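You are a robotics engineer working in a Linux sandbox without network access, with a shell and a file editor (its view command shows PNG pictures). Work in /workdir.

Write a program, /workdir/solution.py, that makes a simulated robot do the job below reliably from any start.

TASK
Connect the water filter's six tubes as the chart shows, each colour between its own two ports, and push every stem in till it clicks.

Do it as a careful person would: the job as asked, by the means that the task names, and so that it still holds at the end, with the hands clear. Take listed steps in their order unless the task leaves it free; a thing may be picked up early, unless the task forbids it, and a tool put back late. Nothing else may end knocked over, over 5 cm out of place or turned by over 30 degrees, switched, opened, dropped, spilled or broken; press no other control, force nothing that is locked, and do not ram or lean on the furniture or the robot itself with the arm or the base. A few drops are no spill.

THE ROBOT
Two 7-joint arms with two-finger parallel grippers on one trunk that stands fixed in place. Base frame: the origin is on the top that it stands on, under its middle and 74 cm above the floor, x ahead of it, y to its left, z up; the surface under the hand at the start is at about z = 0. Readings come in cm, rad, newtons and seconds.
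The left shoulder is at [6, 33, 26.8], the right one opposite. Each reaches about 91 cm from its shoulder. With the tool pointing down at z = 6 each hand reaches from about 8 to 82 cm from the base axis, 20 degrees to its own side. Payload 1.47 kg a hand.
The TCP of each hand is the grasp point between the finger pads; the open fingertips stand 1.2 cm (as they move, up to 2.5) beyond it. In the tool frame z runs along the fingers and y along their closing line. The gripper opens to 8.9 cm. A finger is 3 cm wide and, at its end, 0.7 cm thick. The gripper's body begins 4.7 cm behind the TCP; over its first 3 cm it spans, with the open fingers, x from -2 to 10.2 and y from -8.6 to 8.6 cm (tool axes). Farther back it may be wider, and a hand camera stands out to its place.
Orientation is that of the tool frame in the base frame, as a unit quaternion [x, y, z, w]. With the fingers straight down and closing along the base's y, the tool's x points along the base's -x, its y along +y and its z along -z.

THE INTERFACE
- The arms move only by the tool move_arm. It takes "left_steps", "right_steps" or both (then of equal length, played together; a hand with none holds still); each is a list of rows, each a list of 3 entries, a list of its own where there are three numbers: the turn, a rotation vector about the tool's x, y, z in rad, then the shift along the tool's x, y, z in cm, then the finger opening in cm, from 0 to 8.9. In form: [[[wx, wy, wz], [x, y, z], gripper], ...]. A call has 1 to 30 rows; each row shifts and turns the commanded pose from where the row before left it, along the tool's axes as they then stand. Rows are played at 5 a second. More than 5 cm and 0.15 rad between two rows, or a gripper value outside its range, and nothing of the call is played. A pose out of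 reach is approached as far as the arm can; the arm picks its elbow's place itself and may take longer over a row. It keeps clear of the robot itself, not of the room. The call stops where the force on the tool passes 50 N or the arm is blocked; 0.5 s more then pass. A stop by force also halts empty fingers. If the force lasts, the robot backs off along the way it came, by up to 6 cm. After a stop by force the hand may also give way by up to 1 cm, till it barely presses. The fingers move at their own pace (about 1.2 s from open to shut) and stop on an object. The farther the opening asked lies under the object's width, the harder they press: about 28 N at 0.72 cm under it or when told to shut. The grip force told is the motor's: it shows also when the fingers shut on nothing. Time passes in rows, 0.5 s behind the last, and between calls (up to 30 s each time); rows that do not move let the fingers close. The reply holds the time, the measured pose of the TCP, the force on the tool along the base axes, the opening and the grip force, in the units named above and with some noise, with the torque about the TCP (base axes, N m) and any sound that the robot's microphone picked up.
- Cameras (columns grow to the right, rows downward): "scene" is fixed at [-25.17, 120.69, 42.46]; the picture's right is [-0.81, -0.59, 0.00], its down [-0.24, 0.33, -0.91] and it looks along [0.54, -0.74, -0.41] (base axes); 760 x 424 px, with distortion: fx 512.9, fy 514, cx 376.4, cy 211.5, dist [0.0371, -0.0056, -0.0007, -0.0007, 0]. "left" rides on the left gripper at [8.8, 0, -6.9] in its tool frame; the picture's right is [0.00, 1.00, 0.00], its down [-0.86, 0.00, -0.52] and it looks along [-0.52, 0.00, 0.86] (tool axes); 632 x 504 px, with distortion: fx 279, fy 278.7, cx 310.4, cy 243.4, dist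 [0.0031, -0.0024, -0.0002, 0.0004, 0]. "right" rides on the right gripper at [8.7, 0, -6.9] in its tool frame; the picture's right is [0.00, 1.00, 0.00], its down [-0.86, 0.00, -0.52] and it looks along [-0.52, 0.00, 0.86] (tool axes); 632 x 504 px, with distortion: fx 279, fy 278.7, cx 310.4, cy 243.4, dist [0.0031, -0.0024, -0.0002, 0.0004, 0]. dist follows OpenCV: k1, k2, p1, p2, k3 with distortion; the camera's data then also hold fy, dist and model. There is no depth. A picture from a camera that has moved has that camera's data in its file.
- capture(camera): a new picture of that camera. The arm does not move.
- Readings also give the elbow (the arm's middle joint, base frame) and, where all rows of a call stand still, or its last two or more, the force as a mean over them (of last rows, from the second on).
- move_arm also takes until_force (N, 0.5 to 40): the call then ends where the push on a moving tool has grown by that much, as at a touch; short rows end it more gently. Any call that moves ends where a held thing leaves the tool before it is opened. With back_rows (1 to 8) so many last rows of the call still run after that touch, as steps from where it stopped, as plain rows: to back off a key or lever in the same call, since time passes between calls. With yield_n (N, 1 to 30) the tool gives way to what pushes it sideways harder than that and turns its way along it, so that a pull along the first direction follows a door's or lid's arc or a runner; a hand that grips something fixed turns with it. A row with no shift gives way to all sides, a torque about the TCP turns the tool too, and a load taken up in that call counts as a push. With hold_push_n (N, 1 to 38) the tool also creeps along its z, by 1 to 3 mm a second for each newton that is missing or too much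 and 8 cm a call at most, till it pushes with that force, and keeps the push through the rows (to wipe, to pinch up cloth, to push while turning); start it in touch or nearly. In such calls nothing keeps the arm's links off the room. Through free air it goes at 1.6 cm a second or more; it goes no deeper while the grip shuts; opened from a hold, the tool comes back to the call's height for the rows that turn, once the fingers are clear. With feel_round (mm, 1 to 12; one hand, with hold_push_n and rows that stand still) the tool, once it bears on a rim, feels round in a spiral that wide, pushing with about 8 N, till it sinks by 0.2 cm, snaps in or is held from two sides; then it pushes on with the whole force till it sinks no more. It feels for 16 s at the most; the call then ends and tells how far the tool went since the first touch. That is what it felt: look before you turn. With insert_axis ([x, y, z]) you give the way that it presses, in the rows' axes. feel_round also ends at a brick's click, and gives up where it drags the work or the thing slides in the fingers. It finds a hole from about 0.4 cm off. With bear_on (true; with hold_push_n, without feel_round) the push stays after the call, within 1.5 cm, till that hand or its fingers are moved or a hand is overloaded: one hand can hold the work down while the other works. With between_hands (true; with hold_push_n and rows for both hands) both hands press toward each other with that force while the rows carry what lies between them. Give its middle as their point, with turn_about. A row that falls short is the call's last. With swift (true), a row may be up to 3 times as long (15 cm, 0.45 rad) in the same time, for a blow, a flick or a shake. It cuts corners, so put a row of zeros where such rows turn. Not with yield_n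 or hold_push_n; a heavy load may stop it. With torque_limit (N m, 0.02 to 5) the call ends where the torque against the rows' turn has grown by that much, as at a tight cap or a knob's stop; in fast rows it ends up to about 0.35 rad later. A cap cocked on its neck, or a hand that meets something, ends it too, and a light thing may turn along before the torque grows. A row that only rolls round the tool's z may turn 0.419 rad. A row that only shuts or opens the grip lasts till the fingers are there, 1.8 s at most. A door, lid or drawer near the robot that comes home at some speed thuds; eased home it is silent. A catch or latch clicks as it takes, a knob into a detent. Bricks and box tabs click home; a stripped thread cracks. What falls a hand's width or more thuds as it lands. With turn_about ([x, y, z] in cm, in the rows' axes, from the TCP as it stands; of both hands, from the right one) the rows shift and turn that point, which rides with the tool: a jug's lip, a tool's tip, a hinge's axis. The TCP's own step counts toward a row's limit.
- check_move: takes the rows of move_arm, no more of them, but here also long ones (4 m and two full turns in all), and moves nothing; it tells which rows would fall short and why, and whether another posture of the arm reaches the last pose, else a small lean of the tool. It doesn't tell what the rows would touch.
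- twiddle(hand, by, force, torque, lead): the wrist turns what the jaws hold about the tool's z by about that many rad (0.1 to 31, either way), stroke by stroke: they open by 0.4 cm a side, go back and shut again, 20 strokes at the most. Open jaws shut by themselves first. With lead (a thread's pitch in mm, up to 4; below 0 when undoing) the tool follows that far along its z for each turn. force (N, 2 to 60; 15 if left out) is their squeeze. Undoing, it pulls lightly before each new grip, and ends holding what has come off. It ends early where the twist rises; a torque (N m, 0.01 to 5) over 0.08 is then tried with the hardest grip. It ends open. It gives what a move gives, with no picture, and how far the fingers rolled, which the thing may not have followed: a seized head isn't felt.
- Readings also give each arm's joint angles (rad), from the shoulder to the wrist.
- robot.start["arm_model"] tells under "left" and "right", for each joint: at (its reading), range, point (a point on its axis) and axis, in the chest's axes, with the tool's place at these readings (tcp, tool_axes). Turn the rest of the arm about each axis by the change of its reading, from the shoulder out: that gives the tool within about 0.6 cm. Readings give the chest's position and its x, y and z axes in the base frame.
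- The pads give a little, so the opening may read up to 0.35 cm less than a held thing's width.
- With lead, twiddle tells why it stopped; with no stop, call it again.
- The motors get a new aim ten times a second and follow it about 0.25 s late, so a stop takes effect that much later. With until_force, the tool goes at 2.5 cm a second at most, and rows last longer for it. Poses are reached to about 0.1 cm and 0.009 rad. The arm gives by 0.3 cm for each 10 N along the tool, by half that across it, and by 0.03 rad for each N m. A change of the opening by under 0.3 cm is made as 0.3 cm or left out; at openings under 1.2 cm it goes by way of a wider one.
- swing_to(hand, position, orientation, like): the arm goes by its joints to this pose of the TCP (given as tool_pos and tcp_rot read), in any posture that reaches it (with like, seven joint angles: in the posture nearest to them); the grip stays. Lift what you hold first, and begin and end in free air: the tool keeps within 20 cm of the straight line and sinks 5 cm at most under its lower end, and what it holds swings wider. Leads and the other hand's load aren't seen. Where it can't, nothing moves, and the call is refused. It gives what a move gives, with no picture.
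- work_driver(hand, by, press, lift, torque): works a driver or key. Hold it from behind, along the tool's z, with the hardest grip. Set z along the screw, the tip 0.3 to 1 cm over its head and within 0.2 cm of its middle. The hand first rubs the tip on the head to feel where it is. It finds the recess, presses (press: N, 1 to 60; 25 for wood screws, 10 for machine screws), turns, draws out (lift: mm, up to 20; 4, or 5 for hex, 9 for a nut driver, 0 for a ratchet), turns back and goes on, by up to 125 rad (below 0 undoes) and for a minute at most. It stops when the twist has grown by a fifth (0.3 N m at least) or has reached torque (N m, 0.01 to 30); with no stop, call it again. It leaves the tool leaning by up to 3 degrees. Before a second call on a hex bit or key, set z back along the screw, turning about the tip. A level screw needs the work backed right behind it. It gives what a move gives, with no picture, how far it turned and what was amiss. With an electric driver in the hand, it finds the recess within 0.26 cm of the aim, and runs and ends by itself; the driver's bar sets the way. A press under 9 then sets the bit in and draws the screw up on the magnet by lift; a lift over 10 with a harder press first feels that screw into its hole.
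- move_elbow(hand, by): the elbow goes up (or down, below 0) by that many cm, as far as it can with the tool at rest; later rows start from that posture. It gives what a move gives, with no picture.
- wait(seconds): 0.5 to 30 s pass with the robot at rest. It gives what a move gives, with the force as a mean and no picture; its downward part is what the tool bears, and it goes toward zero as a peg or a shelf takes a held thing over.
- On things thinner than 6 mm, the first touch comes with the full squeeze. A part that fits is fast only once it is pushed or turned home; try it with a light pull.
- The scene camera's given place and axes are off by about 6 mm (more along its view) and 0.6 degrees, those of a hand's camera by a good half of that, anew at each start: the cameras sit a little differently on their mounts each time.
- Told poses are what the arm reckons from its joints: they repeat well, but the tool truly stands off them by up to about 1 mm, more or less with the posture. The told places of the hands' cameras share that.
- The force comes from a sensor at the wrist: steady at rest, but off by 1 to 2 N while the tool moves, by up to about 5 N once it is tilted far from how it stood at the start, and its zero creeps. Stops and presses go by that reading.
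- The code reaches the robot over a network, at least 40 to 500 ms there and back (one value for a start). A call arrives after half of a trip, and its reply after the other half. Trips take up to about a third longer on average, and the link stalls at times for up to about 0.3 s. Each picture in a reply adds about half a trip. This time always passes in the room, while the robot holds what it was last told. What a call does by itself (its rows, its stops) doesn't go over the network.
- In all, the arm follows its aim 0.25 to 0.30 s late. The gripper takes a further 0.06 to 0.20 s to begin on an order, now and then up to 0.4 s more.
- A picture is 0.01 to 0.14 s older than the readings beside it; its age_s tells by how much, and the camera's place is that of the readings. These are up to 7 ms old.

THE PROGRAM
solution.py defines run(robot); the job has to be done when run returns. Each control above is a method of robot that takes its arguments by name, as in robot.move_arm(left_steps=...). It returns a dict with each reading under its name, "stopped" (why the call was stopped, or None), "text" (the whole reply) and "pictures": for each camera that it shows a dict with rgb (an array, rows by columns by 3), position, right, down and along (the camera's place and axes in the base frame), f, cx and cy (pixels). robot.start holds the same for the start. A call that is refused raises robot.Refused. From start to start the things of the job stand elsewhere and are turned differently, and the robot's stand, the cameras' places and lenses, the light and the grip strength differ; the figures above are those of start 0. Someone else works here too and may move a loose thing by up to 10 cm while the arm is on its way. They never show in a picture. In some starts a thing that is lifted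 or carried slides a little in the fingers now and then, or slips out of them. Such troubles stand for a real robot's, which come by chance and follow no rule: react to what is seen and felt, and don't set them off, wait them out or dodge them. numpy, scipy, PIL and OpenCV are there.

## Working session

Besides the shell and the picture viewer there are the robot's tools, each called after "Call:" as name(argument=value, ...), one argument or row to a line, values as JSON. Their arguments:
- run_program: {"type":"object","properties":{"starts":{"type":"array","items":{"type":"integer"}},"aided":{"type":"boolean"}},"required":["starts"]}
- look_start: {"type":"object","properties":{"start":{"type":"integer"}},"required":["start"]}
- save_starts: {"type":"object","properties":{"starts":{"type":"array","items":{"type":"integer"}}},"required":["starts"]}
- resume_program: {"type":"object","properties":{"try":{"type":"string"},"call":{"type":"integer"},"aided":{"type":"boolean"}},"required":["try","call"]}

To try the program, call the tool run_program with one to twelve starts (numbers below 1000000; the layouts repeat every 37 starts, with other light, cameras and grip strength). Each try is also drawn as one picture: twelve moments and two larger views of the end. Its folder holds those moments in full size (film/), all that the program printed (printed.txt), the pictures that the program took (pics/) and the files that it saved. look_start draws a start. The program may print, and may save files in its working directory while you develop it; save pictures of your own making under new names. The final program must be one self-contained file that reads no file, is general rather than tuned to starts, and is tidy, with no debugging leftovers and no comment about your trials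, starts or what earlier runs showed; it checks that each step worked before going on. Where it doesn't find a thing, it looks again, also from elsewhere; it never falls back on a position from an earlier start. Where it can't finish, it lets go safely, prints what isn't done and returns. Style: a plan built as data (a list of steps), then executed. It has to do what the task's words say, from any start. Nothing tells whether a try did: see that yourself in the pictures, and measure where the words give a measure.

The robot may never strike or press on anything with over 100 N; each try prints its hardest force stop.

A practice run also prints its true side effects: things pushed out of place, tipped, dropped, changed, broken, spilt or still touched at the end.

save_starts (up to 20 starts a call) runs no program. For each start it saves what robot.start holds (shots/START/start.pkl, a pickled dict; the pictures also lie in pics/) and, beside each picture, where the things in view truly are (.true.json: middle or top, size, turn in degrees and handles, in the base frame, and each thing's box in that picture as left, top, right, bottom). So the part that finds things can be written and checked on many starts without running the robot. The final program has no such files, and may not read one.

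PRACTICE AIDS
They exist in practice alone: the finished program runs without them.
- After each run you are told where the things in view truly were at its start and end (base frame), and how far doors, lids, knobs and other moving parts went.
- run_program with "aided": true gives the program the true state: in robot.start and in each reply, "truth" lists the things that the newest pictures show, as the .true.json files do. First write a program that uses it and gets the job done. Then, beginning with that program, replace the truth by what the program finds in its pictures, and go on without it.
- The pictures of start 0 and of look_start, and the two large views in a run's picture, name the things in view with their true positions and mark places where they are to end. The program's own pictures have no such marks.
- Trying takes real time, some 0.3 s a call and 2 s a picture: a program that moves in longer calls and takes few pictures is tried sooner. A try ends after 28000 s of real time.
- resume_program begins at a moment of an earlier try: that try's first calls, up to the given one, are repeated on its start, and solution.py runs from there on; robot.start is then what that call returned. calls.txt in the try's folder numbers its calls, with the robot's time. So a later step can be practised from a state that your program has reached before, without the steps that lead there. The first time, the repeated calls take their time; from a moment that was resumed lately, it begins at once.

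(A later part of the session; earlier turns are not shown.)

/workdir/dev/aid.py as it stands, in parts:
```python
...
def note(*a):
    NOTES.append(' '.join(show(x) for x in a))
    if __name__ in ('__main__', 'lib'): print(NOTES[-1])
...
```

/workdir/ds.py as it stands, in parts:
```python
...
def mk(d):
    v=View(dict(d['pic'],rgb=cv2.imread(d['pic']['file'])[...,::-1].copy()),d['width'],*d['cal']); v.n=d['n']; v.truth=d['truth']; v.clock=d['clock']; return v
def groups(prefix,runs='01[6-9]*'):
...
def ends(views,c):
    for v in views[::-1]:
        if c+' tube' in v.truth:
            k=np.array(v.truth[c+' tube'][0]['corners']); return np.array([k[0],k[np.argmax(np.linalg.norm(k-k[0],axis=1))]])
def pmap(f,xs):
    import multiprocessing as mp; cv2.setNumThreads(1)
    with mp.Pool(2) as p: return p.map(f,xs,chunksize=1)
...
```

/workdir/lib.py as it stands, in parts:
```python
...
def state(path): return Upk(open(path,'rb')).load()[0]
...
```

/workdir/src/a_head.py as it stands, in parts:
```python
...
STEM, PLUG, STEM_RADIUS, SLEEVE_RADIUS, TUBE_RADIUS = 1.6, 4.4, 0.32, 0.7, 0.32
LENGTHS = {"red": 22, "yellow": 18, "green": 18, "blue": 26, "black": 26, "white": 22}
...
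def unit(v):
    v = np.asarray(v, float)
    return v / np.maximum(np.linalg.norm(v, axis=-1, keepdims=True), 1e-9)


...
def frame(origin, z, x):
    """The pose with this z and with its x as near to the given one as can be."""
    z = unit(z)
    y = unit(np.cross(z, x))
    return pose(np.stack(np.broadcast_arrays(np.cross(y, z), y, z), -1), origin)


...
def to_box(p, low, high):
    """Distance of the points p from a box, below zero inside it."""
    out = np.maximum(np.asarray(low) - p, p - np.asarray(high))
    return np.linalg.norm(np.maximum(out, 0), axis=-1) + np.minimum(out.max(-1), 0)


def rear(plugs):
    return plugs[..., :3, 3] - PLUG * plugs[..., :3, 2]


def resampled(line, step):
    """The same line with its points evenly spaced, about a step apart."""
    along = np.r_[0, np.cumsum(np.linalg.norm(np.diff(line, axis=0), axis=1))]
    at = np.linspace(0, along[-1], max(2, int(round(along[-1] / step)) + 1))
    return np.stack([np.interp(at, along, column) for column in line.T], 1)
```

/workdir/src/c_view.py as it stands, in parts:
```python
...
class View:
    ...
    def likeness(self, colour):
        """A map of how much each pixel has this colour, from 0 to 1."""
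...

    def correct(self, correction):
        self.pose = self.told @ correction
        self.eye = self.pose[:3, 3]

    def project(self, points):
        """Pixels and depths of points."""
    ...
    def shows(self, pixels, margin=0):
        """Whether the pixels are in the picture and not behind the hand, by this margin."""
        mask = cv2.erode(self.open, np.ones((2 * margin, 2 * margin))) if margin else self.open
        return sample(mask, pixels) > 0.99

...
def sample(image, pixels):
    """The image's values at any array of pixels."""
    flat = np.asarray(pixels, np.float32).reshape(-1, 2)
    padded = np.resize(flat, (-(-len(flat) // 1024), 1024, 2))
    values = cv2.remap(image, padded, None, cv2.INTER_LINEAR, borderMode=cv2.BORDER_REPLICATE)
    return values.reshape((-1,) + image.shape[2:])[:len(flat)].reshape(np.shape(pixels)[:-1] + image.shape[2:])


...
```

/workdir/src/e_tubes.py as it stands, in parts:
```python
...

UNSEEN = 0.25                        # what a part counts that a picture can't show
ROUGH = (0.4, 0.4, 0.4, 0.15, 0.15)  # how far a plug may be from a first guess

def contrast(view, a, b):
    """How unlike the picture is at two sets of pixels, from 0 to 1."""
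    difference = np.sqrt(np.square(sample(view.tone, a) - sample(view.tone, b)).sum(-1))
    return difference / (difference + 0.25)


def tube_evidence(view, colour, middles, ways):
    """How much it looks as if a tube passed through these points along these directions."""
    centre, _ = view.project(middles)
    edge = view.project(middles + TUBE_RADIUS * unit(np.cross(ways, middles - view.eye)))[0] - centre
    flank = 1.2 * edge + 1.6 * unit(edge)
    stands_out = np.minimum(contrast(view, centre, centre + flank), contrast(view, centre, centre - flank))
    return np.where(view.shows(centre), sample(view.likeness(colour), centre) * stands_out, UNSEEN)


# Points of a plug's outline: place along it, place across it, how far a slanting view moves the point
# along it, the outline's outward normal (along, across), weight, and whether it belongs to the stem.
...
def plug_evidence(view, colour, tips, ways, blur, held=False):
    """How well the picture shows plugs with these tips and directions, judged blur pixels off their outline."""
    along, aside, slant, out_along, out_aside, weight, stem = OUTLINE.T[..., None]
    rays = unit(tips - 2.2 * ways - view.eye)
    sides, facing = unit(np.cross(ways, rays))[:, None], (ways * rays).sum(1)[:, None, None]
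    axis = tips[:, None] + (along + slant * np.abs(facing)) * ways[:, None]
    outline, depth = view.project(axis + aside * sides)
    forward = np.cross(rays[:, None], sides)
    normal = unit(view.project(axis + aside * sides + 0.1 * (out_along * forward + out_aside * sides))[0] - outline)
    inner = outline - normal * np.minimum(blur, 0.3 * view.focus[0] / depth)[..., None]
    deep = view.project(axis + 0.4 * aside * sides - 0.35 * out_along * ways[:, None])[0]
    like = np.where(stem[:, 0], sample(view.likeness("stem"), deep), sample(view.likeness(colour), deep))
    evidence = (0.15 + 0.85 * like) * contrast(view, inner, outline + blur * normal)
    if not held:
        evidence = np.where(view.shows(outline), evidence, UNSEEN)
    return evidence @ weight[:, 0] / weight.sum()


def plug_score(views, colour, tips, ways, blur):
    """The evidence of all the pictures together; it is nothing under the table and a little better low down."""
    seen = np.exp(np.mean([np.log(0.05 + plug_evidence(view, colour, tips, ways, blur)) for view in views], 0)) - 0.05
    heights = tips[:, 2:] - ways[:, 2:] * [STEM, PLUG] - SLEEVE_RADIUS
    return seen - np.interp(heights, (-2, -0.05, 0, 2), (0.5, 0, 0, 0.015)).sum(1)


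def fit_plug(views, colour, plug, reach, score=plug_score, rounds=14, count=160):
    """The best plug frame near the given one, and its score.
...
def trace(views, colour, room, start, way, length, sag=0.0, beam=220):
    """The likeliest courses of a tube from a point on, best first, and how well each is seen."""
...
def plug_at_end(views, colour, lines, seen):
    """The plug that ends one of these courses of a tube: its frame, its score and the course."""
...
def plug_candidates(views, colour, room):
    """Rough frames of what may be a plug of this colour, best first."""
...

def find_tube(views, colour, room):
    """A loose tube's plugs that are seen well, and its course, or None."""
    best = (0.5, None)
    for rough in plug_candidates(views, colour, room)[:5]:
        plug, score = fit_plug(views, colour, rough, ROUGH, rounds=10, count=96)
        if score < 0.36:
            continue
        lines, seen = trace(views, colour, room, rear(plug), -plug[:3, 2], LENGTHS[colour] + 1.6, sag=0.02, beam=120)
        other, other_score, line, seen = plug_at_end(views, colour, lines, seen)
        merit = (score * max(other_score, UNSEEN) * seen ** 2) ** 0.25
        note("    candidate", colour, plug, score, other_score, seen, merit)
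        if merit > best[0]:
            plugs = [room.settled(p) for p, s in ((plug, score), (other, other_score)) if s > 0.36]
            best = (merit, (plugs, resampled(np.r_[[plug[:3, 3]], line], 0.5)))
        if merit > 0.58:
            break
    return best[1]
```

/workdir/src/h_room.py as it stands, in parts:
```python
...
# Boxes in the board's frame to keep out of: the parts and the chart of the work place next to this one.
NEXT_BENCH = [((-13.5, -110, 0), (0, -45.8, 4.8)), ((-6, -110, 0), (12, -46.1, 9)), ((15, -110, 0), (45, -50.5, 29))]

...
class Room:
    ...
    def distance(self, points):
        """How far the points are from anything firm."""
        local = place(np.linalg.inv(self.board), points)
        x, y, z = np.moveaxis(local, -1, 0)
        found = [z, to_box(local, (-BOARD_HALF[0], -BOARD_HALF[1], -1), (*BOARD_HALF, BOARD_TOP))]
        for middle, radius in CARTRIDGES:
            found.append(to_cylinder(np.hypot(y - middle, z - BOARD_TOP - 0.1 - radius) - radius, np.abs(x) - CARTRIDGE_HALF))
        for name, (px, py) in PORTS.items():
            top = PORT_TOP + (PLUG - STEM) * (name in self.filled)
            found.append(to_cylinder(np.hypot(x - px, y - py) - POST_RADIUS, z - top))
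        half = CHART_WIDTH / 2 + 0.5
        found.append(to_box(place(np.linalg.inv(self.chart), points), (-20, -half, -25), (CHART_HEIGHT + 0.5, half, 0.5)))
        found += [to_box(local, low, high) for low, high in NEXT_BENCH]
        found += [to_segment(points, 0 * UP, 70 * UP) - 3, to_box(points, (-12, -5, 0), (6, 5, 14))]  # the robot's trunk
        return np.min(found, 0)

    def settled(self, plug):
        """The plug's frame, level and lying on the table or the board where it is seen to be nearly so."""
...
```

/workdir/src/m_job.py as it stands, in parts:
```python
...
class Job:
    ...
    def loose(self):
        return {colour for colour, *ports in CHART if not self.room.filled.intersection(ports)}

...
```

```bash
cd /workdir && cat ds.py t16.py t19.py t20.py tr.py mock.py vis.py lib.py
```

```text
# data sets of logged pictures, kept small (raw pictures; Views are built on demand)
from vis import *
import re
def build(run):
    L,P=pictures_of(run); S=sorted(glob.glob(f'/workdir/runs/{run}/state*.pkl'),key=lambda f:int(f.split('state')[-1][:-4])); J=[(int(f.split('state')[-1][:-4]),f) for f in S]
    job=state(S[-1]); groups=[]; prev=None
    for n,name,k,rep,_ in L:
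        if k['tag']!=prev: groups.append(dict(run=run,tag=k['tag'],views=[],state=[f for m,f in J if m<n][-1:] )); prev=k['tag']
        if name!='capture': last=rep; continue
        t={}
        for x in rep.get('truth') or []: t.setdefault(x['name'],[]).append(x)
        pic=dict(P[n]); pic.pop('rgb')
        groups[-1]['views'].append(dict(n=n,pic=pic,width=last['left_width'],truth=t,clock=last['clock'],cal=(job.arm.mount,job.arm.correction,job.arm.white)))
    return [g for g in groups if g['views'] and g['tag']]
def mk(d):
    v=View(dict(d['pic'],rgb=cv2.imread(d['pic']['file'])[...,::-1].copy()),d['width'],*d['cal']); v.n=d['n']; v.truth=d['truth']; v.clock=d['clock']; return v
def groups(prefix,runs='01[6-9]*'):
    G=[]
    for r in sorted(glob.glob('/workdir/runs/'+runs)):
        f=r+'/groups.pkl'
        if not os.path.exists(f): pickle.dump(build(os.path.basename(r)),open(f,'wb'))
        gs=pickle.load(open(f,'rb'))
        for i,g in enumerate(gs): g['before']=gs[max(0,i-2):i]; g['after']=gs[i+1:i+4]
        G+=[g for g in gs if g['tag'].startswith(prefix)]
    return G
def ends(views,c):
    for v in views[::-1]:
        if c+' tube' in v.truth:
            k=np.array(v.truth[c+' tube'][0]['corners']); return np.array([k[0],k[np.argmax(np.linalg.norm(k-k[0],axis=1))]])
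def pmap(f,xs):
    import multiprocessing as mp; cv2.setNumThreads(1)
    with mp.Pool(2) as p: return p.map(f,xs,chunksize=1)
if __name__=='__main__':
    import collections; print(collections.Counter(' '.join(g['tag'].split()[:2]) for g in groups('')))
from ds import *
import lib
def grain(view):
    if 'grain' not in view.maps:
        gx,gy=[cv2.Sobel(view.tone,cv2.CV_32F,*d,scale=1/8) for d in((1,0),(0,1))]
        J=cv2.GaussianBlur(np.stack([(gx*gx).sum(2),(gy*gy).sum(2),(gx*gy).sum(2)],-1),(0,0),SG)
        tr=J[...,0]+J[...,1]; view.noise=np.percentile(tr[view.open>0],25)
        view.maps['grain']=np.stack([J[...,0]-J[...,1],2*J[...,2]],-1)/(tr+EPS)[...,None]
    return view.maps['grain']
def aligned(view,px,n):
    g=sample(grain(view),px); return g[...,0]*(n[...,0]**2-n[...,1]**2)+g[...,1]*2*n[...,0]*n[...,1]
SG,EPS=0.8,0.0006
old=lib.tube_evidence
def make(mode):
  def ev(view,colour,middles,ways):
    centre,_=view.project(middles)
    edge=view.project(middles+TUBE_RADIUS*unit(np.cross(ways,middles-view.eye)))[0]-centre
    run=unit(view.project(middles+0.2*ways)[0]-centre); n=np.stack([-run[:,1],run[:,0]],1)
    edge=n*np.abs((edge*n).sum(1,keepdims=True))
    flank=1.2*edge+1.6*n
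    a,b=contrast(view,centre,centre+flank),contrast(view,centre,centre-flank)
    A,B=[np.clip(aligned(view,centre+s*edge,n),0,1) for s in(1,-1)]
    like=sample(view.likeness(colour),centre)
    if mode==1: e=like*np.minimum(a,b)*(A+B)/2
    if mode==2: e=like*np.sqrt(np.minimum(a,b))*((A+B)/2)**2
    if mode==3: e=like*np.sqrt(a*b*A*B)
    if mode>=4:
        back,fore=[view.project(middles+s*0.4*ways)[0] for s in(-1,1)]
        smooth=1-contrast(view,back,fore)
        e=like*np.sqrt(a*b)*(A+B)/2*(smooth if mode==4 else smooth**2)
    return np.where(view.shows(centre),e,UN)
  return ev
UN=0.2
def one(g):
    _,c,*port=g['tag'].split(); port=' '.join(port); job=state(g['state'][0]); room=job.room
    V=[mk(d) for d in g['views'][:3]]; E=ends(V,c); out=[]
    if E is None: return None
    e=E[np.argmax(np.linalg.norm(E-room.outlet(port),axis=1))]
    for mode in MODES:
        lib.tube_evidence=make(mode) if mode else old
        lines,seen=trace(V,c,room,room.outlet(port),UP,LENGTHS[c])
        nul=max(trace(V,c,room,room.outlet(port)+d,UP,LENGTHS[c],beam=100)[1][0] for d in([-7,-3,0],)) if c=='white' else 0
        out.append((np.linalg.norm(lines[0,-1]-e),seen[0],nul))
    return g['run'][9:],c,len(V),g['views'][0]['n'],out
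MODES=[0,1,2,3,4,5]
if __name__=='__main__':
  for r in pmap(one,groups('find_free')):
    if r and (r[1]=='white' or max(o[0] for o in r[4])>1.2): print('%-8s %-6s %d %3d'%r[:4],' | '.join('%4.1f %.2f %.2f'%o for o in r[4]))
from t16 import *
oldp=lib.plug_evidence
def makep(mode):
  def ev(view, colour, tips, ways, blur, held=False):
    along, aside, slant, out_along, out_aside, weight, stem = OUTLINE.T[..., None]
    rays = unit(tips - 2.2 * ways - view.eye)
    sides, facing = unit(np.cross(ways, rays))[:, None], (ways * rays).sum(1)[:, None, None]
    axis = tips[:, None] + (along + slant * np.abs(facing)) * ways[:, None]
    outline, depth = view.project(axis + aside * sides)
    forward = np.cross(rays[:, None], sides)
    normal = unit(view.project(axis + aside * sides + 0.1 * (out_along * forward + out_aside * sides))[0] - outline)
    inner = outline - normal * np.minimum(blur, 0.3 * view.focus[0] / depth)[..., None]
    deep = view.project(axis + 0.4 * aside * sides - 0.35 * out_along * ways[:, None])[0]
    like = np.where(stem[:, 0], sample(view.likeness("stem"), deep), sample(view.likeness(colour), deep))
    c=contrast(view, inner, outline + blur * normal); A=np.clip(aligned(view,outline,normal),0,1)
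    evidence = (0.15 + 0.85 * like) * {1:c*A,2:c*(0.3+0.7*A),3:np.sqrt(c)*A,4:np.sqrt(c)*A,5:c*A}[mode]
    evidence = np.where(view.shows(outline), evidence, UN)
    if mode>=4: return (np.sqrt(evidence+.01) @ weight[:, 0] / weight.sum())**2
    return evidence @ weight[:, 0] / weight.sum()
  return ev
lib.tube_evidence=make(4)
def one(g):
    _,c,*port=g['tag'].split(); port=' '.join(port); job=state(g['state'][0]); room=job.room
    V=[mk(d) for d in g['views'][:2]]; out=[]; rng=np.random.default_rng(1)
    lines,seen=trace(V,c,room,room.outlet(port),UP,LENGTHS[c]+1.6); P=true_plugs(V[-1].truth,c)
    for mode in MODES:
        lib.plug_evidence=makep(mode) if mode else oldp
        p,s,l,sn=plug_at_end(V,c,lines,seen); sh=min(shown_by(v,c,p) for v in V); nul=0; nul1=0
        if c=='white':
            pts=reach_of(room.outlet(port),22).reshape(-1,3); pts=pts[rng.integers(len(pts),size=3000)]+rng.normal(size=(3000,3)); pts=pts[np.linalg.norm(pts-p[:3,3],axis=1)>7]; w=unit(rng.normal(size=pts.shape)); sc=plug_score(V,c,pts,w,2.2)
            for k in np.argsort(-sc)[:4]:
                q,t=fit_plug(V,c,frame(pts[k],w[k],UP),ROUGH); nul=max(nul,min(shown_by(v,c,q) for v in V))
                q,t=fit_plug(V[:1],c,frame(pts[k],w[k],UP),ROUGH); nul1=max(nul1,t)
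        e=min([(np.linalg.norm(t[:3,3]-p[:3,3]),np.degrees(angle_between(t[:3,2],p[:3,2]))) for t in P],default=(np.nan,np.nan))
        out.append((*e,sh,nul,nul1))
    return g['run'][9:],c,len(V),g['views'][0]['n'],out
MODES=[0,1,2,3,4,5]
if __name__=='__main__':
  R=pmap(one,groups('find_free'))
  for r in R:
    if r[1]=='white': print('%-8s %-6s %d %3d'%r[:4],' | '.join('%.2f %.2f %.2f'%o[2:] for o in r[4]))
  for c in LENGTHS:
    X=np.array([r[4] for r in R if r[1]==c and r[4][0][0]<2 and r[4][0][2]>.3])
    if len(X): print(c.ljust(7),len(X),' | '.join('%.2f %4.1f s %.2f/%.2f'%(*X[:,m,:2].mean(0),np.median(X[:,m,2]),X[:,m,2].min()) for m in range(len(MODES))))
from t19 import *
def one(g):
    c=g['tag'].split()[1]
    if not g['after'] or not g['after'][0]['tag'].startswith('take'): return
    A=mk(g['views'][-1]); Z=mk(g['after'][0]['views'][0]); Fv=[mk(d) for d in g['before'][-1]['views'][-2:]]
    P=true_plugs(Z.truth,c) or true_plugs(A.truth,c)
    if not P: return
    t=min(P,key=lambda t:np.linalg.norm(t[:3,3]-Z.eye))
    if np.linalg.norm(t[:3,3]-Z.eye)>22: return
    t=frame(t[:3,3],t[:3,2],Z.eye-t[:3,3]); rng=np.random.default_rng(0); out=[]
    a=unit(A.eye-t[:3,3])@t[:3,:3]; z=unit(Z.eye-t[:3,3])@t[:3,:3]
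    for mode in MODES:
        lib.plug_evidence=makep(mode) if mode else oldp
        g0=t@pose(rotation(rng.normal(size=3)*.06),rng.normal(size=3)*.3)
        p,_=fit_plug([A,Z],c,g0,ROUGH,rounds=18); q,_=fit_plug([A,Z]+Fv,c,g0,ROUGH,rounds=18)
        nul=max(fit_plug([A],c,shifted(t,4*unit(np.cross(rng.normal(size=3),A.eye-t[:3,3]))),(.6,.6,.6,.12,.12))[1] for _ in range(3))
        out.append((np.linalg.norm((p-t)[:3,3]),np.degrees(angle_between(p[:3,2],t[:3,2])),np.linalg.norm((q-t)[:3,3]),np.degrees(angle_between(q[:3,2],t[:3,2])),shown_by(A,c,p),shown_by(Z,c,p),nul))
    return g['run'][9:],c,g['views'][0]['n'],az(a),np.degrees(np.arccos(a[2])),np.degrees(np.arccos(z[2])),out
MODES=[0,1,3]
if __name__=='__main__':
  R=[r for r in pmap(one,groups('look_across')) if r]
  for r in R:
    if max(o[0] for o in r[-1])>.33 or r[1]=='white': print('%-3s %-6s %3d az %4d pol %3d last %3d'%r[:6],' | '.join('%.2f %4.1f  %.2f %4.1f  %.2f %.2f n%.2f'%o for o in r[-1]))
  for c in LENGTHS:
    X=np.array([r[-1] for r in R if r[1]==c])
    if len(X): print(c.ljust(7),len(X),' | '.join('%.2f %4.1f  %.2f %4.1f  %.2f %.2f n%.2f'%(*np.median(X[:,m,:4],0),*X[:,m,4:6].min(0),X[:,m,6].max()) for m in range(len(MODES))))
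  print(sorted(abs(r[3]) for r in R))
#!/usr/bin/env python3
# tr.py run [pattern]: the steps that ended in trouble
import sys,re
run=sys.argv[1]; pat=sys.argv[2] if len(sys.argv)>2 else ''
t=open(f'/workdir/runs/{run}/notes.txt').read()
for seg in re.split(r'(?m)^(?===)',t):
    if ('TROUBLE' in seg or 'STOPPED' in seg or pat.startswith('+')) and pat.lstrip('+') in seg.split('\n')[0]:
        L=[l for l in seg.split('\n') if l and 'HEARD' not in l and 'candidate' not in l and not l.startswith('    [') and 'twist' not in l]
        out=[];n=0
        for l in L:
            l=re.sub(r'np.float64\((\d\.\d\d)\d*\)',r'\1',l); l=re.sub(r'( \[[^\]]{34,}\])+$','',l); l=re.sub(' +',' ',l)
            n=n+1 if l.startswith(' probe') else 0
            if n<=3: out.append(l[:200])
        print('\n'.join(out))
from lib import *
import json
class Mock:
    class Refused(Exception): pass
    def __init__(s,n):
        s.start=pickle.load(open(f'/workdir/shots/{n}/start.pkl','rb')); s.K=Kinematics(s.start); s.T=tool_of(s.start); s.q=np.array(s.start['left_joint angles']); s.w=8.9; s.clock=0
        s.mount=np.linalg.inv(s.T)@camera_pose(s.start['pictures']['left']); th={}
        for c in ('right','scene','left'):
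            for t in json.load(open(glob.glob(f'/workdir/shots/{n}/pics/*{c}.true.json')[0]))['things']:
                if 'corners' in t: th[t['name'].split()[0]]=np.array(t['corners'])
        s.plugs={}
        for c,k in th.items():
            a=k[0]; b=k[np.argmax(np.linalg.norm(k-a,axis=1))]; d=unit(b-a); a[2]=b[2]=0.7; d=unit(b-a); s.plugs[c]=[frame(a-4.2*d,-d,UP),frame(b+4.2*d,d,UP)]
        s.held=None; s.job=None
    def truth(s):
        out=[]
        for c,P in s.plugs.items():
            out.append(dict(name=c+' tube',corners=[p[:3,3]-4.2*p[:3,2] for p in P]))
            for p in P: out.append(dict(name=c+' stem plug',centre=p[:3,3]-2.2*p[:3,2],yaw=np.degrees(np.arctan2(p[1,2],p[0,2]))+90,tilt=np.degrees(angle_between(p[:3,2],UP))))
        return out
    def reply(s,**k):
        if s.held: c,i,H=s.held; s.plugs[c][i]=s.T@H
        r=dict(s.start); r.update({'left_tool_pos':s.T[:3,3],'left_tcp_rot':Rot.from_matrix(s.T[:3,:3]).as_quat(),'left_joint angles':s.q,'left_width':s.w,'stopped':None,'text':'','clock':s.clock,'truth':s.truth()}); r.pop('pictures'); r.update(k); return r
    def move_arm(s,left_steps=(),right_steps=(),**k):
        s.clock+=0.2*len(left_steps)+0.8; heard=None
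        for w,d,g in left_steps:
            assert np.linalg.norm(d)<=5 and np.linalg.norm(w)<=.15
            s.T=s.T@pose(rotation(w),d); q,ok=s.K.solve(s.T[None],s.q[None],8,0.05); s.q=q[0]
            if g==0 and s.w>1.5:
                s.w=0
                for c,P in s.plugs.items():
                    for i,p in enumerate(P):
                        if np.linalg.norm(p[:3,3]-3*p[:3,2]-(s.T@[0,0,2,1])[:3])<2: s.held=(c,i,np.linalg.inv(s.T)@p); s.w=1.39
            elif g>0:
                s.w=g
                if s.held:
                    c,i,H=s.held; s.held=None; p=s.plugs[c][i]; o=s.plugs[c][1-i]
                    if p[2,3]<2: s.plugs[c][i]=p=shifted(p,UP*(.7-p[2,3])); s.plugs[c][1-i]=frame(p[:3,3]-p[:3,2]*(LENGTHS[c]+8.4),-p[:3,2],UP)
                    if o[2,3]<3 and p[2,3]>4:
                        b=rear(p); away=-unit(p[:3,0]*[1,1,0]); d=unit(0.8*away-0.6*UP)
                        s.plugs[c][1-i]=frame(b+UP*22.4,UP,away) if LENGTHS[c]<20 else frame(b+away*(LENGTHS[c]-2)+UP*(26-LENGTHS[c]+.5),d,UP)
        if s.held and 4<(s.T@s.held[2])[2,3]<4.75: heard='snap'
        return s.reply(heard=heard)
    def swing_to(s,hand,position,orientation,like):
        s.clock+=0.9+1.1*np.abs(np.array(like)-s.q).max(); s.T=pose(Rot.from_quat(orientation).as_matrix(),position); s.q=np.array(like); return s.reply()
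    def wait(s,seconds): s.clock+=seconds+.3; return s.reply()
    def capture(s,camera):
        p=dict(s.start['pictures']['left']); C=s.T@s.mount; p.update(position=C[:3,3],right=C[:3,0],down=C[:3,1],along=C[:3,2]); return dict(pictures={camera:p},truth=s.truth())
def find_board(v): return np.array([31.2,48,0,0.])
def calibrate(V,r): return board_pose(*r),np.eye(4)
import lib; lib.find_board=find_board; lib.calibrate=calibrate; lib.find_chart=lambda v,b: chart_pose(*np.array([46,47,0.]))
M=None
def m_tube(views,c,room):
    P=M.plugs[c]
    if min(views[0].shows(views[0].project(p[:3,3])[0]) for p in P)==0: return None
    P=[room.settled(p) for p in P]
    return P,resampled(np.array([P[0][:3,3],rear(P[0]),rear(P[1]),P[1][:3,3]]),0.5)
def m_end(views,c,lines,seen):
    o=lines; p=max(M.plugs[c],key=lambda p:np.linalg.norm(p[:3,3]-o)); return p,.6,np.r_[arch(o,UP,rear(p),p[:3,2],LENGTHS[c]),np.linspace(rear(p),p[:3,3],5)],.6
lib.find_tube=m_tube; lib.trace=lambda v,c,r,s,w,l:(s,None); lib.plug_at_end=m_end; lib.fit_plug=lambda v,c,p,*a,**k:(p,.6); lib.white_of=lambda *a:1
lib.shown_by=lambda v,c,p:.6*v.shows(v.project(p[:3,3]-2*p[:3,2])[0]); lib.fit_held=lambda v,c,h:(h,.6)
if __name__=='__main__':
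    exec(open('/workdir/'+sys.argv[1]).read(),lib.__dict__); os.makedirs('/tmp/m%d'%os.getpid(),exist_ok=True); os.chdir('/tmp/m%d'%os.getpid())
    for n in sys.argv[2:]:
        n,*bx=n.split(':'); bx=float(bx[0]) if bx else 31.2
        lib.find_board=lambda v:np.array([bx,48,0,0.]); lib.find_chart=lambda v,b: chart_pose(*np.array([bx+15,47,0.]))
        print('#####',n); M=Mock(int(n)); lib.run(M)
    os.system('rm -r /tmp/m%d'%os.getpid())
from lib import *
def draw(v,plugs=(),lines=(),scale=1):
    im=np.clip(v.rgb,0,255)[...,::-1].astype(np.uint8).copy(); im=cv2.resize(im,None,fx=scale,fy=scale,interpolation=cv2.INTER_CUBIC)
    for l in lines:
        for p in v.project(l)[0]: cv2.circle(im,tuple(np.round((p+.5)*scale-.5).astype(int)),1,(255,0,255),-1)
    for p in plugs:
        a,b=np.round((v.project(np.array([p[:3,3],rear(p)]))[0]+.5)*scale-.5).astype(int); cv2.line(im,tuple(a),tuple(b),(255,255,0),1); cv2.circle(im,tuple(a),2,(0,0,255),-1)
    return im
def err(p,P):
    if not P: return 'no truth'
    t=min(P,key=lambda t:np.linalg.norm(t[:3,3]-p[:3,3])); return 'd %s ang %.1f'%((p[:3,3]-t[:3,3]),np.degrees(angle_between(p[:3,2],t[:3,2])))
if __name__=='__main__':
  ims=[]
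  for r in ['015_start4','015_start13','015_start2','015_start5']:
    job,V=views_of(r); A=[v for v in V if v.tag.startswith('after')]; _,c,*port=A[0].tag.split(); port=' '.join(port)
    t0=time.time(); lines,seen=trace(A,c,job.room,job.room.outlet(port),UP,LENGTHS[c]+1.6); t1=time.time()
    p,s,l,sn=plug_at_end(A,c,lines,seen); print(r,c,'%.2f %.2f'%(s,sn),err(p,true_plugs(A[-1].truth,c)),'%.2f %.2f'%(t1-t0,time.time()-t1))
    ims+=[draw(v,[p],[l])[:340] for v in A]
    C=[v for v in V if v.tag.startswith('close') and v.n>A[0].n]
    for k in (2,3):
        q,s=fit_plug(lambda *a:plug_score(C[:k],c,*a),p,(.4,.4,.4),0.12); print('   close',k,'%.2f'%s,err(q,true_plugs(C[k-1].truth,c)),show(q))
  cv2.imwrite('v/a.png',sheet(ims,3))
import glob,pickle,sys,time,os
for _f in sorted(glob.glob('/workdir/src/[a-y]_*.py')): exec(compile(open(_f).read(),_f,'exec'))
np.set_printoptions(precision=2,suppress=True,linewidth=200)
from montage import sheet
def tool_of(r): return pose(Rot.from_quat(r['left_tcp_rot']).as_matrix(), r['left_tool_pos'])
def survey(run):
    s=int(run.split('start')[1]); st=pickle.load(open(f'/workdir/shots/{s}/start.pkl','rb'))
    mount=np.linalg.inv(tool_of(st))@camera_pose(st['pictures']['left'])
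    V=[];truth=[]
    for name,k,r in pickle.load(open(f'/workdir/runs/{run}/log.pkl','rb')):
        if name!='capture': last=r
        else: V.append(View(r['pictures']['left'],last['left_width'],mount,np.eye(4))); truth.append(r['truth']); V[-1].pic=r['pictures']['left']
    return V,mount,truth
exec(open('/workdir/dev/aid.py').read().split('class Spy')[0])
def az(v): return int(round(np.degrees(np.arctan2(v[1],v[0]))))
def lean(h): return int(round(np.degrees(np.arctan2(h[0,2],h[2,2]))))
_src=open('/workdir/dev/aid.py').read(); exec(_src[_src.index('class Spy'):])
def state(path): return Upk(open(path,'rb')).load()[0]
def log(run): return pickle.load(open(f'/workdir/runs/{run}/log.pkl','rb'))
def pictures_of(run):
    L=log(run); fs=sorted(glob.glob(f'/workdir/runs/{run}/pics/*_left.png'),key=lambda f:int(os.path.basename(f).split('_')[0]))
    caps=[e for e in L if e[1]=='capture']; fs=fs[-len(caps):]; out={}
    for e,f in zip(caps,fs): out[e[0]]=dict(e[4]['left'],rgb=cv2.imread(f)[...,::-1].copy(),file=f)
    return L,out
def views_of(run):
    L,P=pictures_of(run); S=sorted(glob.glob(f'/workdir/runs/{run}/state*.pkl'),key=lambda f:int(f.split('state')[-1][:-4])); job=state(S[-1]); V=[]
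    for n,name,k,rep,_ in L:
        if name!='capture': last=rep; continue
        v=View(P[n],last['left_width'],job.arm.mount,job.arm.correction,getattr(job.arm,'white',None) if hasattr(job.arm,'white') else white_of(View(P[min(P)],0,job.arm.mount,job.arm.correction,1),job.room.board)); v.tag=k['tag']; v.n=n; v.file=P[n]['file']; v.truth={}; v.reply=last
        for t in rep.get('truth') or []: v.truth.setdefault(t['name'],[]).append(t)
        V.append(v)
    return job,V
class Replay:
    class Refused(Exception): pass
    def __init__(s,run,first=0):
        s.L,s.P=pictures_of(run); s.L={e[0]:e for e in s.L}; s.n=first; s.start=pickle.load(open('/workdir/shots/%d/start.pkl'%(int(run.split('start')[1])%37),'rb'))
    def __getattr__(s,name):
        def call(**k):
            s.n+=1; s.asked=(name,k)
            if s.n not in s.L: raise s.Refused('not in log')
            e=s.L[s.n]; assert e[1]==name,(s.n,e[1],name)
            return dict(e[3],pictures={'left':s.P[s.n]} if s.n in s.P else {})
        return call
```

```bash
cd /workdir && python3 - <<'EOF'
import re
p='src/c_view.py'; s=open(p).read()
s=s.replace('''    def correct(self, correction):''','''    def edges(self, pixels, normals):
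        """How clearly an edge with these normals runs through the pixels, from 0 to 1."""
        if "grain" not in self.maps:
            dx, dy = [cv2.Sobel(self.tone, cv2.CV_32F, *order, scale=1 / 8) for order in ((1, 0), (0, 1))]
            xx, yy, xy = [cv2.GaussianBlur((a * b).sum(2), (0, 0), 0.8) for a, b in ((dx, dx), (dy, dy), (dx, dy))]
            self.maps["grain"] = np.stack([xx - yy, 2 * xy], -1) / (xx + yy + 0.0006)[..., None]
        grain, x, y = sample(self.maps["grain"], pixels), normals[..., 0], normals[..., 1]
        return np.clip(grain[..., 0] * (x * x - y * y) + grain[..., 1] * 2 * x * y, 0, 1)

    def correct(self, correction):''')
open(p,'w').write(s)
p='src/e_tubes.py'; s=open(p).read()
a=s.index('    centre, _ = view.project(middles)\n'); b=s.index('# Points of a plug')
s=s[:a]+'''    centre, depth = view.project(middles)
    behind, ahead = view.project(middles - 0.4 * ways)[0], view.project(middles + 0.4 * ways)[0]
    normal = unit(ahead - behind)[:, ::-1] * [-1, 1]
    edge = view.project(middles + TUBE_RADIUS * unit(np.cross(ways, middles - view.eye)))[0] - centre
    edge = normal * np.abs((edge * normal).sum(1, keepdims=True))
    flank = 1.2 * edge + 1.6 * normal
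    stands_out = np.sqrt(contrast(view, centre, centre + flank) * contrast(view, centre, centre - flank))
    outlined = (view.edges(centre + edge, normal) + view.edges(centre - edge, normal)) / 2
    evidence = sample(view.likeness(colour), centre) * stands_out * outlined * (1 - contrast(view, behind, ahead))
    return np.where(view.shows(centre), evidence, UNSEEN)


'''.replace('centre, depth =','centre, _ =')+s[b:]
s=s.replace("evidence = (0.15 + 0.85 * like) * contrast(view, inner, outline + blur * normal)\n    if not held:\n        evidence = np.where(view.shows(outline), evidence, UNSEEN)\n    return evidence @ weight[:, 0] / weight.sum()",
"evidence = (0.15 + 0.85 * like) * np.sqrt(contrast(view, inner, outline + blur * normal)) * view.edges(outline, normal)\n    return np.where(view.shows(outline), evidence, UNSEEN) @ weight[:, 0] / weight.sum()")
s=s.replace("ways, blur, held=False):","ways, blur):").replace("UNSEEN = 0.25 ","UNSEEN = 0.2  ")
open(p,'w').write(s)
p='src/h_room.py'; s=open(p).read()
s=s.replace("found = [z, to_box(","found = [z, WALL - x, to_box(")
s=s.replace("NEXT_BENCH = [","WALL = 36\nNEXT_BENCH = [")
open(p,'w').write(s)
EOF
cat t21.py; cat t17.py | head -40; python3 ds.py
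```

```text
from lib import *
import collections
for r in sorted(glob.glob('runs/016*')):
    job=state(sorted(glob.glob(r+'/state*.pkl'))[-1]); H=collections.defaultdict(list)
    for n,name,k,rep,_ in log(r[5:]):
        for t in rep.get('truth') or []:
            if 'plug' in t['name']:
                for pn,p in job.room.ports.items():
                    if np.linalg.norm(np.array(t['centre'])-p-[0,0,.6])<0.9:
                        e=(t['centre'][2],t['tilt'])
                        if not H[pn] or H[pn][-1][1]!=e[0]: H[pn].append((n,)+e)
    print(r[9:],{k:v for k,v in H.items() if len(v)>1 or v[0][1]!=6.8})
from lib import *
import re
F=lambda s:np.array(s.split(),float)
rows=[]
for r in sorted(glob.glob('runs/016*')):
    t=open(r+'/notes.txt').read(); L={e[0]:e for e in log(r[5:])}; job=state(sorted(glob.glob(r+'/state*.pkl'))[-1]); out=[]
    for seg in re.split(r'(?m)^(?===)',t):
        m=re.search(r'(?m)^(first|second) (\w+) ([a-z ]+) [\d. ]+ <\[(.*?)\] z az(-?\d+) pol(\d+).*?<.*?> <.*?x az(-?\d+)>',seg); h=re.search(r'held ([\d.]+) \[(.*?)\] \[(.*?)\](?: +TRUE in hand tip \[(.*?)\] ang \[(.*?)\])?',seg); s=re.search(r'HEARD (\d+) snap',seg)
        if not(m and h and s): continue
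        ln=np.radians(int(m[6])*(1 if m[5]=='0' else -1)); tip=F(m[4]); T=tool_of(L[int(s[1])][3]); side=heading(np.radians(float(m[7]))); y=np.cross(-UP,side)
        d=place(T,tip[None])[0]-job.room.ports[m[3]]+STEM*UP; d=np.array([d@side,d@y,-d[2]])
        pr=len(re.findall('probe',seg)); rows.append((int(r[14:]),m[2],np.degrees(ln),float(h[1]),F(h[2]),F(h[3]),F(h[4]) if h[4] else np.full(3,np.nan),F(h[5]) if h[5] else np.full(2,np.nan),-d,pr))
for s in sorted({r[0] for r in rows}):
    R=[r for r in rows if r[0]==s and r[2]>0 and r[1]!='white']
    a=lambda f:'%5.2f±%.2f'%(np.nanmean([f(r) for r in R]),np.nanstd([f(r) for r in R]))
    print('%2d'%s,len(R),'needed x',a(lambda r:r[8][0]),'true x',a(lambda r:r[6][0]),'| needed y',a(lambda r:r[8][1]),'fit y',a(lambda r:r[4][1]),'true y',a(lambda r:r[6][1]),'| fit tilt',a(lambda r:r[5][1]),'true',a(lambda r:r[7][1]),'| z fit-true',a(lambda r:r[4][2]-r[6][2]),'true z',a(lambda r:r[6][2]),'probes',[r[9] for r in R])
R=[r for r in rows if r[2]>0 and r[1]!='white' and np.isfinite(r[6][0])]
X=np.array([(r[8][1],r[4][1],r[6][1],r[8][0],r[6][0],r[4][2],r[6][2]) for r in R]); print(np.corrcoef(X.T)); print(X.std(0),X.mean(0))
print('neg',np.array([np.r_[r[8],r[6],r[7],r[9]] for r in rows if r[2]<0]))
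Counter({'take white': 29, 'insert membrane': 28, 'take yellow': 27, 'take blue': 23, 'take green': 22, 'insert carbon': 22, 'insert polisher': 22, 'insert sediment': 22, 'find_loose white': 21, 'take red': 21, 'take black': 20, 'find_loose yellow': 15, 'find_free yellow': 15, 'find_loose blue': 13, 'find_free black': 13, 'find_free green': 12, 'look_across green': 12, 'find_free white': 12, 'look_across white': 12, 'look_across yellow': 12, 'find_free red': 12, 'look_across red': 12, 'look_across black': 11, 'find_loose green': 10, 'find_free blue': 10, 'look_across blue': 10, 'find_loose black': 10, 'insert drain': 10, 'find_loose red': 10, 'insert supply': 10, 'insert faucet': 9})
```

```bash
cd /workdir && python3 - <<'EOF'
p='src/e_tubes.py'; s=open(p).read()
a=s.index('def find_tube(')
s=s[:a]+'''def reversed_plug(plug):
    """The plug with its sleeve in the same place and its stem at the other end."""
    return frame(plug[:3, 3] - (PLUG + STEM) * plug[:3, 2], -plug[:3, 2], plug[:3, 0])


def find_tube(views, colour, room):
    """A loose tube's plugs that are seen well, and its course, or None."""
    fits = [fit_plug(views, colour, guess, ROUGH, rounds=10, count=96)
            for rough in plug_candidates(views, colour, room)[:6] for guess in (rough, reversed_plug(rough))]
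    best = (LIKELY, None)
    for plug, score in sorted(fits, key=lambda fit: -fit[1])[:6]:
        if score < SEEN_WELL or best[0] > CERTAIN:
            break
        lines, seen = trace(views, colour, room, rear(plug), -plug[:3, 2], LENGTHS[colour] + 1.6, sag=0.02, beam=120)
        other, other_score, line, seen = plug_at_end(views, colour, lines, seen)
        merit = (score * max(other_score, UNSEEN) * seen ** 2) ** 0.25
        note("    candidate", colour, plug, score, other_score, seen, merit)
        if merit > best[0]:
            plugs = [room.settled(p) for p, s in ((plug, score), (other, other_score)) if s > SEEN_WELL]
            best = (merit, (plugs, resampled(np.r_[[plug[:3, 3]], line], 0.5)))
    return best[1]
'''
s=s.replace("ROUGH = (0.4, 0.4, 0.4, 0.15, 0.15)  #","SEEN_WELL = 0.3                      # the score from which on a plug counts as seen\nLIKELY, CERTAIN = 0.35, 0.5          # the same for a whole tube, and the score that ends the search\nROUGH = (0.4, 0.4, 0.4, 0.15, 0.15)  #")
open(p,'w').write(s)
EOF
cat > t22.py <<'EOF'
from ds import *
import lib
lib.CERTAIN=9; lib.SEEN_WELL=0.22
def one(g):
    job=state(g['state'][0]); room=job.room; V=[mk(d) for d in g['views'][:2]]; out=[]
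    for c in {g['tag'].split()[1]}|(job.loose()&{'white','black'}):
        C=[]; lib.note=lambda *a:C.append(a[2:]); t0=time.time(); find_tube(V,c,room); dt=time.time()-t0
        E=ends(V,c); vis=None if E is None else np.mean([v.shows(v.project(E)[0]) for v in V])
        rec=[]
        for p,s,o,sn,m in C:
            ok=-1
            if E is not None:
                d=np.linalg.norm(E-rear(p),axis=1); ok=int(d.min()<1.0)
            rec.append((ok,s,o,sn,m))
        out.append((g['run'][9:],g['views'][0]['n'],c,vis,dt,rec))
    return out
if __name__=='__main__':
    R=sum(pmap(one,groups('find_loose')),[]); pickle.dump(R,open('v/t22.pkl','wb'))
    for c in LENGTHS:
        X=[r for r in R if r[2]==c]; print(c,len(X),'time %.1f'%np.mean([r[4] for r in X]))
        T=[max([x[4] for x in r[5] if x[0]==1],default=0) for r in X if r[3]==1]; F=[max([x[4] for x in r[5] if x[0]!=1],default=0) for r in X]
        print('  true',np.sort(T)); print('  false',np.sort(F)[-12:]); print('  margin',np.sort([max([x[4] for x in r[5] if x[0]==1],default=0)-max([x[4] for x in r[5] if x[0]!=1],default=0) for r in X if r[3]==1])[:8])
EOF
export OMP_NUM_THREADS=1 OPENBLAS_NUM_THREADS=1; time python3 t22.py
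```

```text
red 10 time 1.2
  true [0.58 0.61 0.62 0.62 0.62 0.63 0.63 0.63 0.63 0.64]
  false [0.2  0.2  0.2  0.21 0.21 0.22 0.28 0.28 0.3  0.3 ]
  margin [0.32 0.32 0.35 0.35 0.36 0.41 0.42 0.43]
yellow 15 time 1.1
  true [0.52 0.54 0.54 0.56 0.56 0.56 0.56 0.56 0.56 0.57 0.57 0.57 0.57 0.57 0.59]
  false [0.19 0.25 0.26 0.27 0.28 0.35 0.37 0.37 0.38 0.38 0.38 0.39]
  margin [0.15 0.19 0.19 0.19 0.19 0.2  0.21 0.26]
green 10 time 0.1
  true []
  false [0.   0.   0.   0.   0.   0.   0.   0.   0.   0.21]
  margin []
blue 13 time 1.1
  true [0.62 0.63 0.64 0.65 0.65 0.65 0.65 0.65 0.65 0.65 0.66 0.66 0.66]
  false [0.15 0.16 0.17 0.18 0.18 0.19 0.28 0.31 0.32 0.34 0.35 0.35]
  margin [0.29 0.3  0.3  0.31 0.34 0.38 0.46 0.47]
black 69 time 1.2
  true [0.48 0.61 0.61 0.65 0.66 0.66 0.66 0.67 0.67 0.67 0.67 0.68]
  false [0.33 0.34 0.34 0.34 0.34 0.34 0.35 0.35 0.36 0.36 0.38 0.41]
  margin [0.16 0.29 0.29 0.32 0.33 0.34 0.35 0.37]
white 31 time 1.2
  true [0.   0.58 0.59 0.59 0.59 0.63 0.65 0.65 0.65 0.65 0.65 0.66 0.66 0.66 0.66 0.66 0.66 0.66 0.66 0.67 0.67 0.67 0.67 0.67 0.67 0.67 0.68 0.68 0.68 0.68]
  false [0.31 0.32 0.33 0.36 0.36 0.37 0.37 0.37 0.37 0.38 0.41 0.57]
  margin [-0.57  0.19  0.27  0.28  0.28  0.29  0.29  0.3 ]
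real	1m27.020s
user	2m48.884s
sys	0m2.015s
```

```bash
cd /workdir && export OMP_NUM_THREADS=1 OPENBLAS_NUM_THREADS=1; cat > t23.py <<'EOF'
from ds import *
R=pickle.load(open('v/t22.pkl','rb'))
for r in R:
    if r[2] in('white','black') and r[5] and (max([x[4] for x in r[5] if x[0]!=1],default=0)>.4 or (r[3]==1 and max(x[4] for x in r[5])<.55)): print(r[:4],np.array(r[5]))
for c in LENGTHS:
    X=np.array([max([x for x in r[5] if x[0]==1],key=lambda x:x[4]) for r in R if r[2]==c and r[3]==1 and any(x[0]==1 for x in r[5])])
    if len(X): print(c,X.min(0),np.median(X,0))
print([(g['run'][9:],len(g['views'])) for g in groups('find_loose green')])
import json
for n in range(37):
    th={}
    for c in ('right','scene','left'):
        for t in json.load(open(glob.glob(f'/workdir/shots/{n}/pics/*{c}.true.json')[0]))['things']:
            if 'corners' in t and 'tube' in t['name']: th[t['name'].split()[0]]=np.array(t['corners']).mean(0)
    print(n,' '.join('%s(%d,%d)'%(c[:3],*th[c][:2]) for c in LENGTHS if c in th))
EOF
python3 t23.py
```

```text
('2', 26, 'white', np.float64(1.0)) [[1.   0.7  0.59 0.51 0.58]
 [0.   0.64 0.24 0.09 0.19]
 [0.   0.62 0.26 0.16 0.25]
 [1.   0.59 0.7  0.54 0.59]
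 [0.   0.45 0.37 0.4  0.41]
 [1.   0.43 0.25 0.16 0.23]]
('24', 26, 'white', np.float64(1.0)) [[0.   0.53 0.25 0.18 0.26]
 [0.   0.49 0.69 0.55 0.57]
 [0.   0.47 0.08 0.21 0.25]
 [0.   0.47 0.14 0.46 0.38]
 [0.   0.46 0.39 0.52 0.47]
 [0.   0.46 0.22 0.2  0.25]]
('35', 405, 'black', np.float64(1.0)) [[1.   0.66 0.28 0.53 0.48]
 [0.   0.42 0.2  0.18 0.23]
 [0.   0.37 0.19 0.12 0.18]
 [0.   0.36 0.03 0.37 0.31]
 [0.   0.36 0.14 0.31 0.29]
 [0.   0.36 0.18 0.15 0.2 ]]
('9', 205, 'black', np.float64(0.75)) [[ 1.    0.53  0.35  0.57  0.5 ]
 [ 0.    0.45 -0.87  0.03  0.1 ]
 [ 0.    0.41  0.31  0.47  0.41]
 [ 0.    0.4   0.07  0.09  0.16]
 [ 0.    0.38  0.31  0.42  0.38]
 [ 0.    0.37  0.04  0.22  0.25]]
red [1.   0.63 0.53 0.57 0.58] [1.   0.67 0.65 0.59 0.63]
yellow [1.   0.47 0.54 0.5  0.52] [1.   0.62 0.61 0.52 0.56]
blue [1.   0.6  0.55 0.62 0.62] [1.   0.67 0.65 0.64 0.65]
black [1.   0.66 0.28 0.53 0.48] [1.   0.71 0.66 0.64 0.66]
white [1.   0.57 0.56 0.53 0.58] [1.   0.65 0.67 0.66 0.66]
[('0', 5), ('1', 5), ('13', 5), ('2', 5), ('21', 5), ('24', 5), ('35', 5), ('5', 5), ('7', 5), ('9', 5)]
0 red(19,83) yel(31,7) gre(30,84) blu(39,19) bla(32,77) whi(22,15)
1 red(30,82) yel(20,11) gre(23,86) blu(35,19) bla(28,76) whi(34,10)
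2 red(22,77) yel(23,13) gre(21,86) blu(28,21) bla(32,80) whi(20,12)
3 red(25,80) yel(20,17) gre(35,86) blu(38,18) bla(31,82) whi(41,12)
4 red(47,82) yel(37,11) gre(38,86) blu(31,19) bla(26,77) whi(24,15)
5 red(24,77) yel(24,7) gre(37,84) blu(38,20) bla(39,73) whi(31,12)
6 red(25,81) yel(26,7) gre(26,85) blu(23,17) bla(21,74) whi(40,17)
7 red(36,85) yel(38,7) gre(22,79) blu(41,21) bla(43,78) whi(38,16)
8 red(25,81) yel(20,15) gre(39,83) blu(41,19) bla(38,75) whi(36,11)
9 red(33,80) yel(39,7) gre(41,89) blu(38,20) bla(37,77) whi(34,12)
10 red(21,81) yel(37,8) gre(32,88) blu(26,17) bla(46,77) whi(20,19)
11 red(42,75) yel(20,6) gre(38,87) blu(44,20) bla(33,78) whi(39,15)
12 red(25,81) yel(36,13) gre(23,86) blu(37,20) bla(38,77) whi(33,11)
13 red(34,80) yel(21,14) gre(38,84) blu(45,15) bla(36,76) whi(28,14)
14 red(22,77) yel(37,9) gre(38,88) blu(38,17) bla(36,81) whi(27,12)
15 red(20,73) yel(40,9) gre(38,86) blu(25,19) bla(32,81) whi(31,13)
16 red(24,82) yel(23,7) gre(38,86) blu(41,18) bla(29,76) whi(25,17)
17 red(23,84) yel(35,8) gre(32,87) blu(28,17) bla(31,78) whi(38,18)
18 red(21,78) yel(25,9) gre(25,84) blu(29,20) bla(37,77) whi(41,12)
19 red(23,78) yel(28,8) gre(29,86) blu(29,19) bla(36,79) whi(27,12)
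20 red(37,83) yel(23,8) gre(24,85) blu(28,20) bla(27,77) whi(24,15)
21 red(43,86) yel(35,7) gre(34,87) blu(39,20) bla(27,81) whi(21,17)
22 red(22,79) yel(25,8) gre(33,84) blu(34,21) bla(27,76) whi(43,14)
23 red(40,80) yel(37,7) gre(19,82) blu(36,19) bla(38,76) whi(23,15)
24 red(37,78) yel(25,10) gre(40,86) blu(45,19) bla(30,77) whi(19,18)
25 red(24,74) yel(23,7) gre(20,84) blu(47,21) bla(33,79) whi(29,18)
26 red(26,77) yel(38,6) gre(18,83) blu(32,14) bla(40,75) whi(33,16)
27 red(22,77) yel(30,8) gre(37,83) blu(34,19) bla(40,74) whi(37,15)
28 red(42,84) yel(30,9) gre(23,84) blu(39,19) bla(38,79) whi(45,11)
29 red(42,87) yel(33,8) gre(33,89) blu(25,21) bla(39,78) whi(39,17)
30 red(35,79) yel(25,6) gre(32,88) blu(36,17) bla(21,79) whi(32,13)
31 red(22,81) yel(31,7) gre(35,76) blu(41,21) bla(26,76) whi(23,11)
32 red(46,80) yel(23,6) gre(35,82) blu(38,18) bla(32,76) whi(33,12)
33 red(25,76) yel(32,7) gre(29,86) blu(31,19) bla(42,73) whi(22,14)
34 red(29,81) yel(24,9) gre(36,88) blu(29,19) bla(39,76) whi(35,16)
35 red(29,82) yel(23,9) gre(40,82) blu(40,16) bla(25,75) whi(34,12)
36 red(42,81) yel(18,12) gre(23,85) blu(30,18) bla(37,80) whi(32,13)
```

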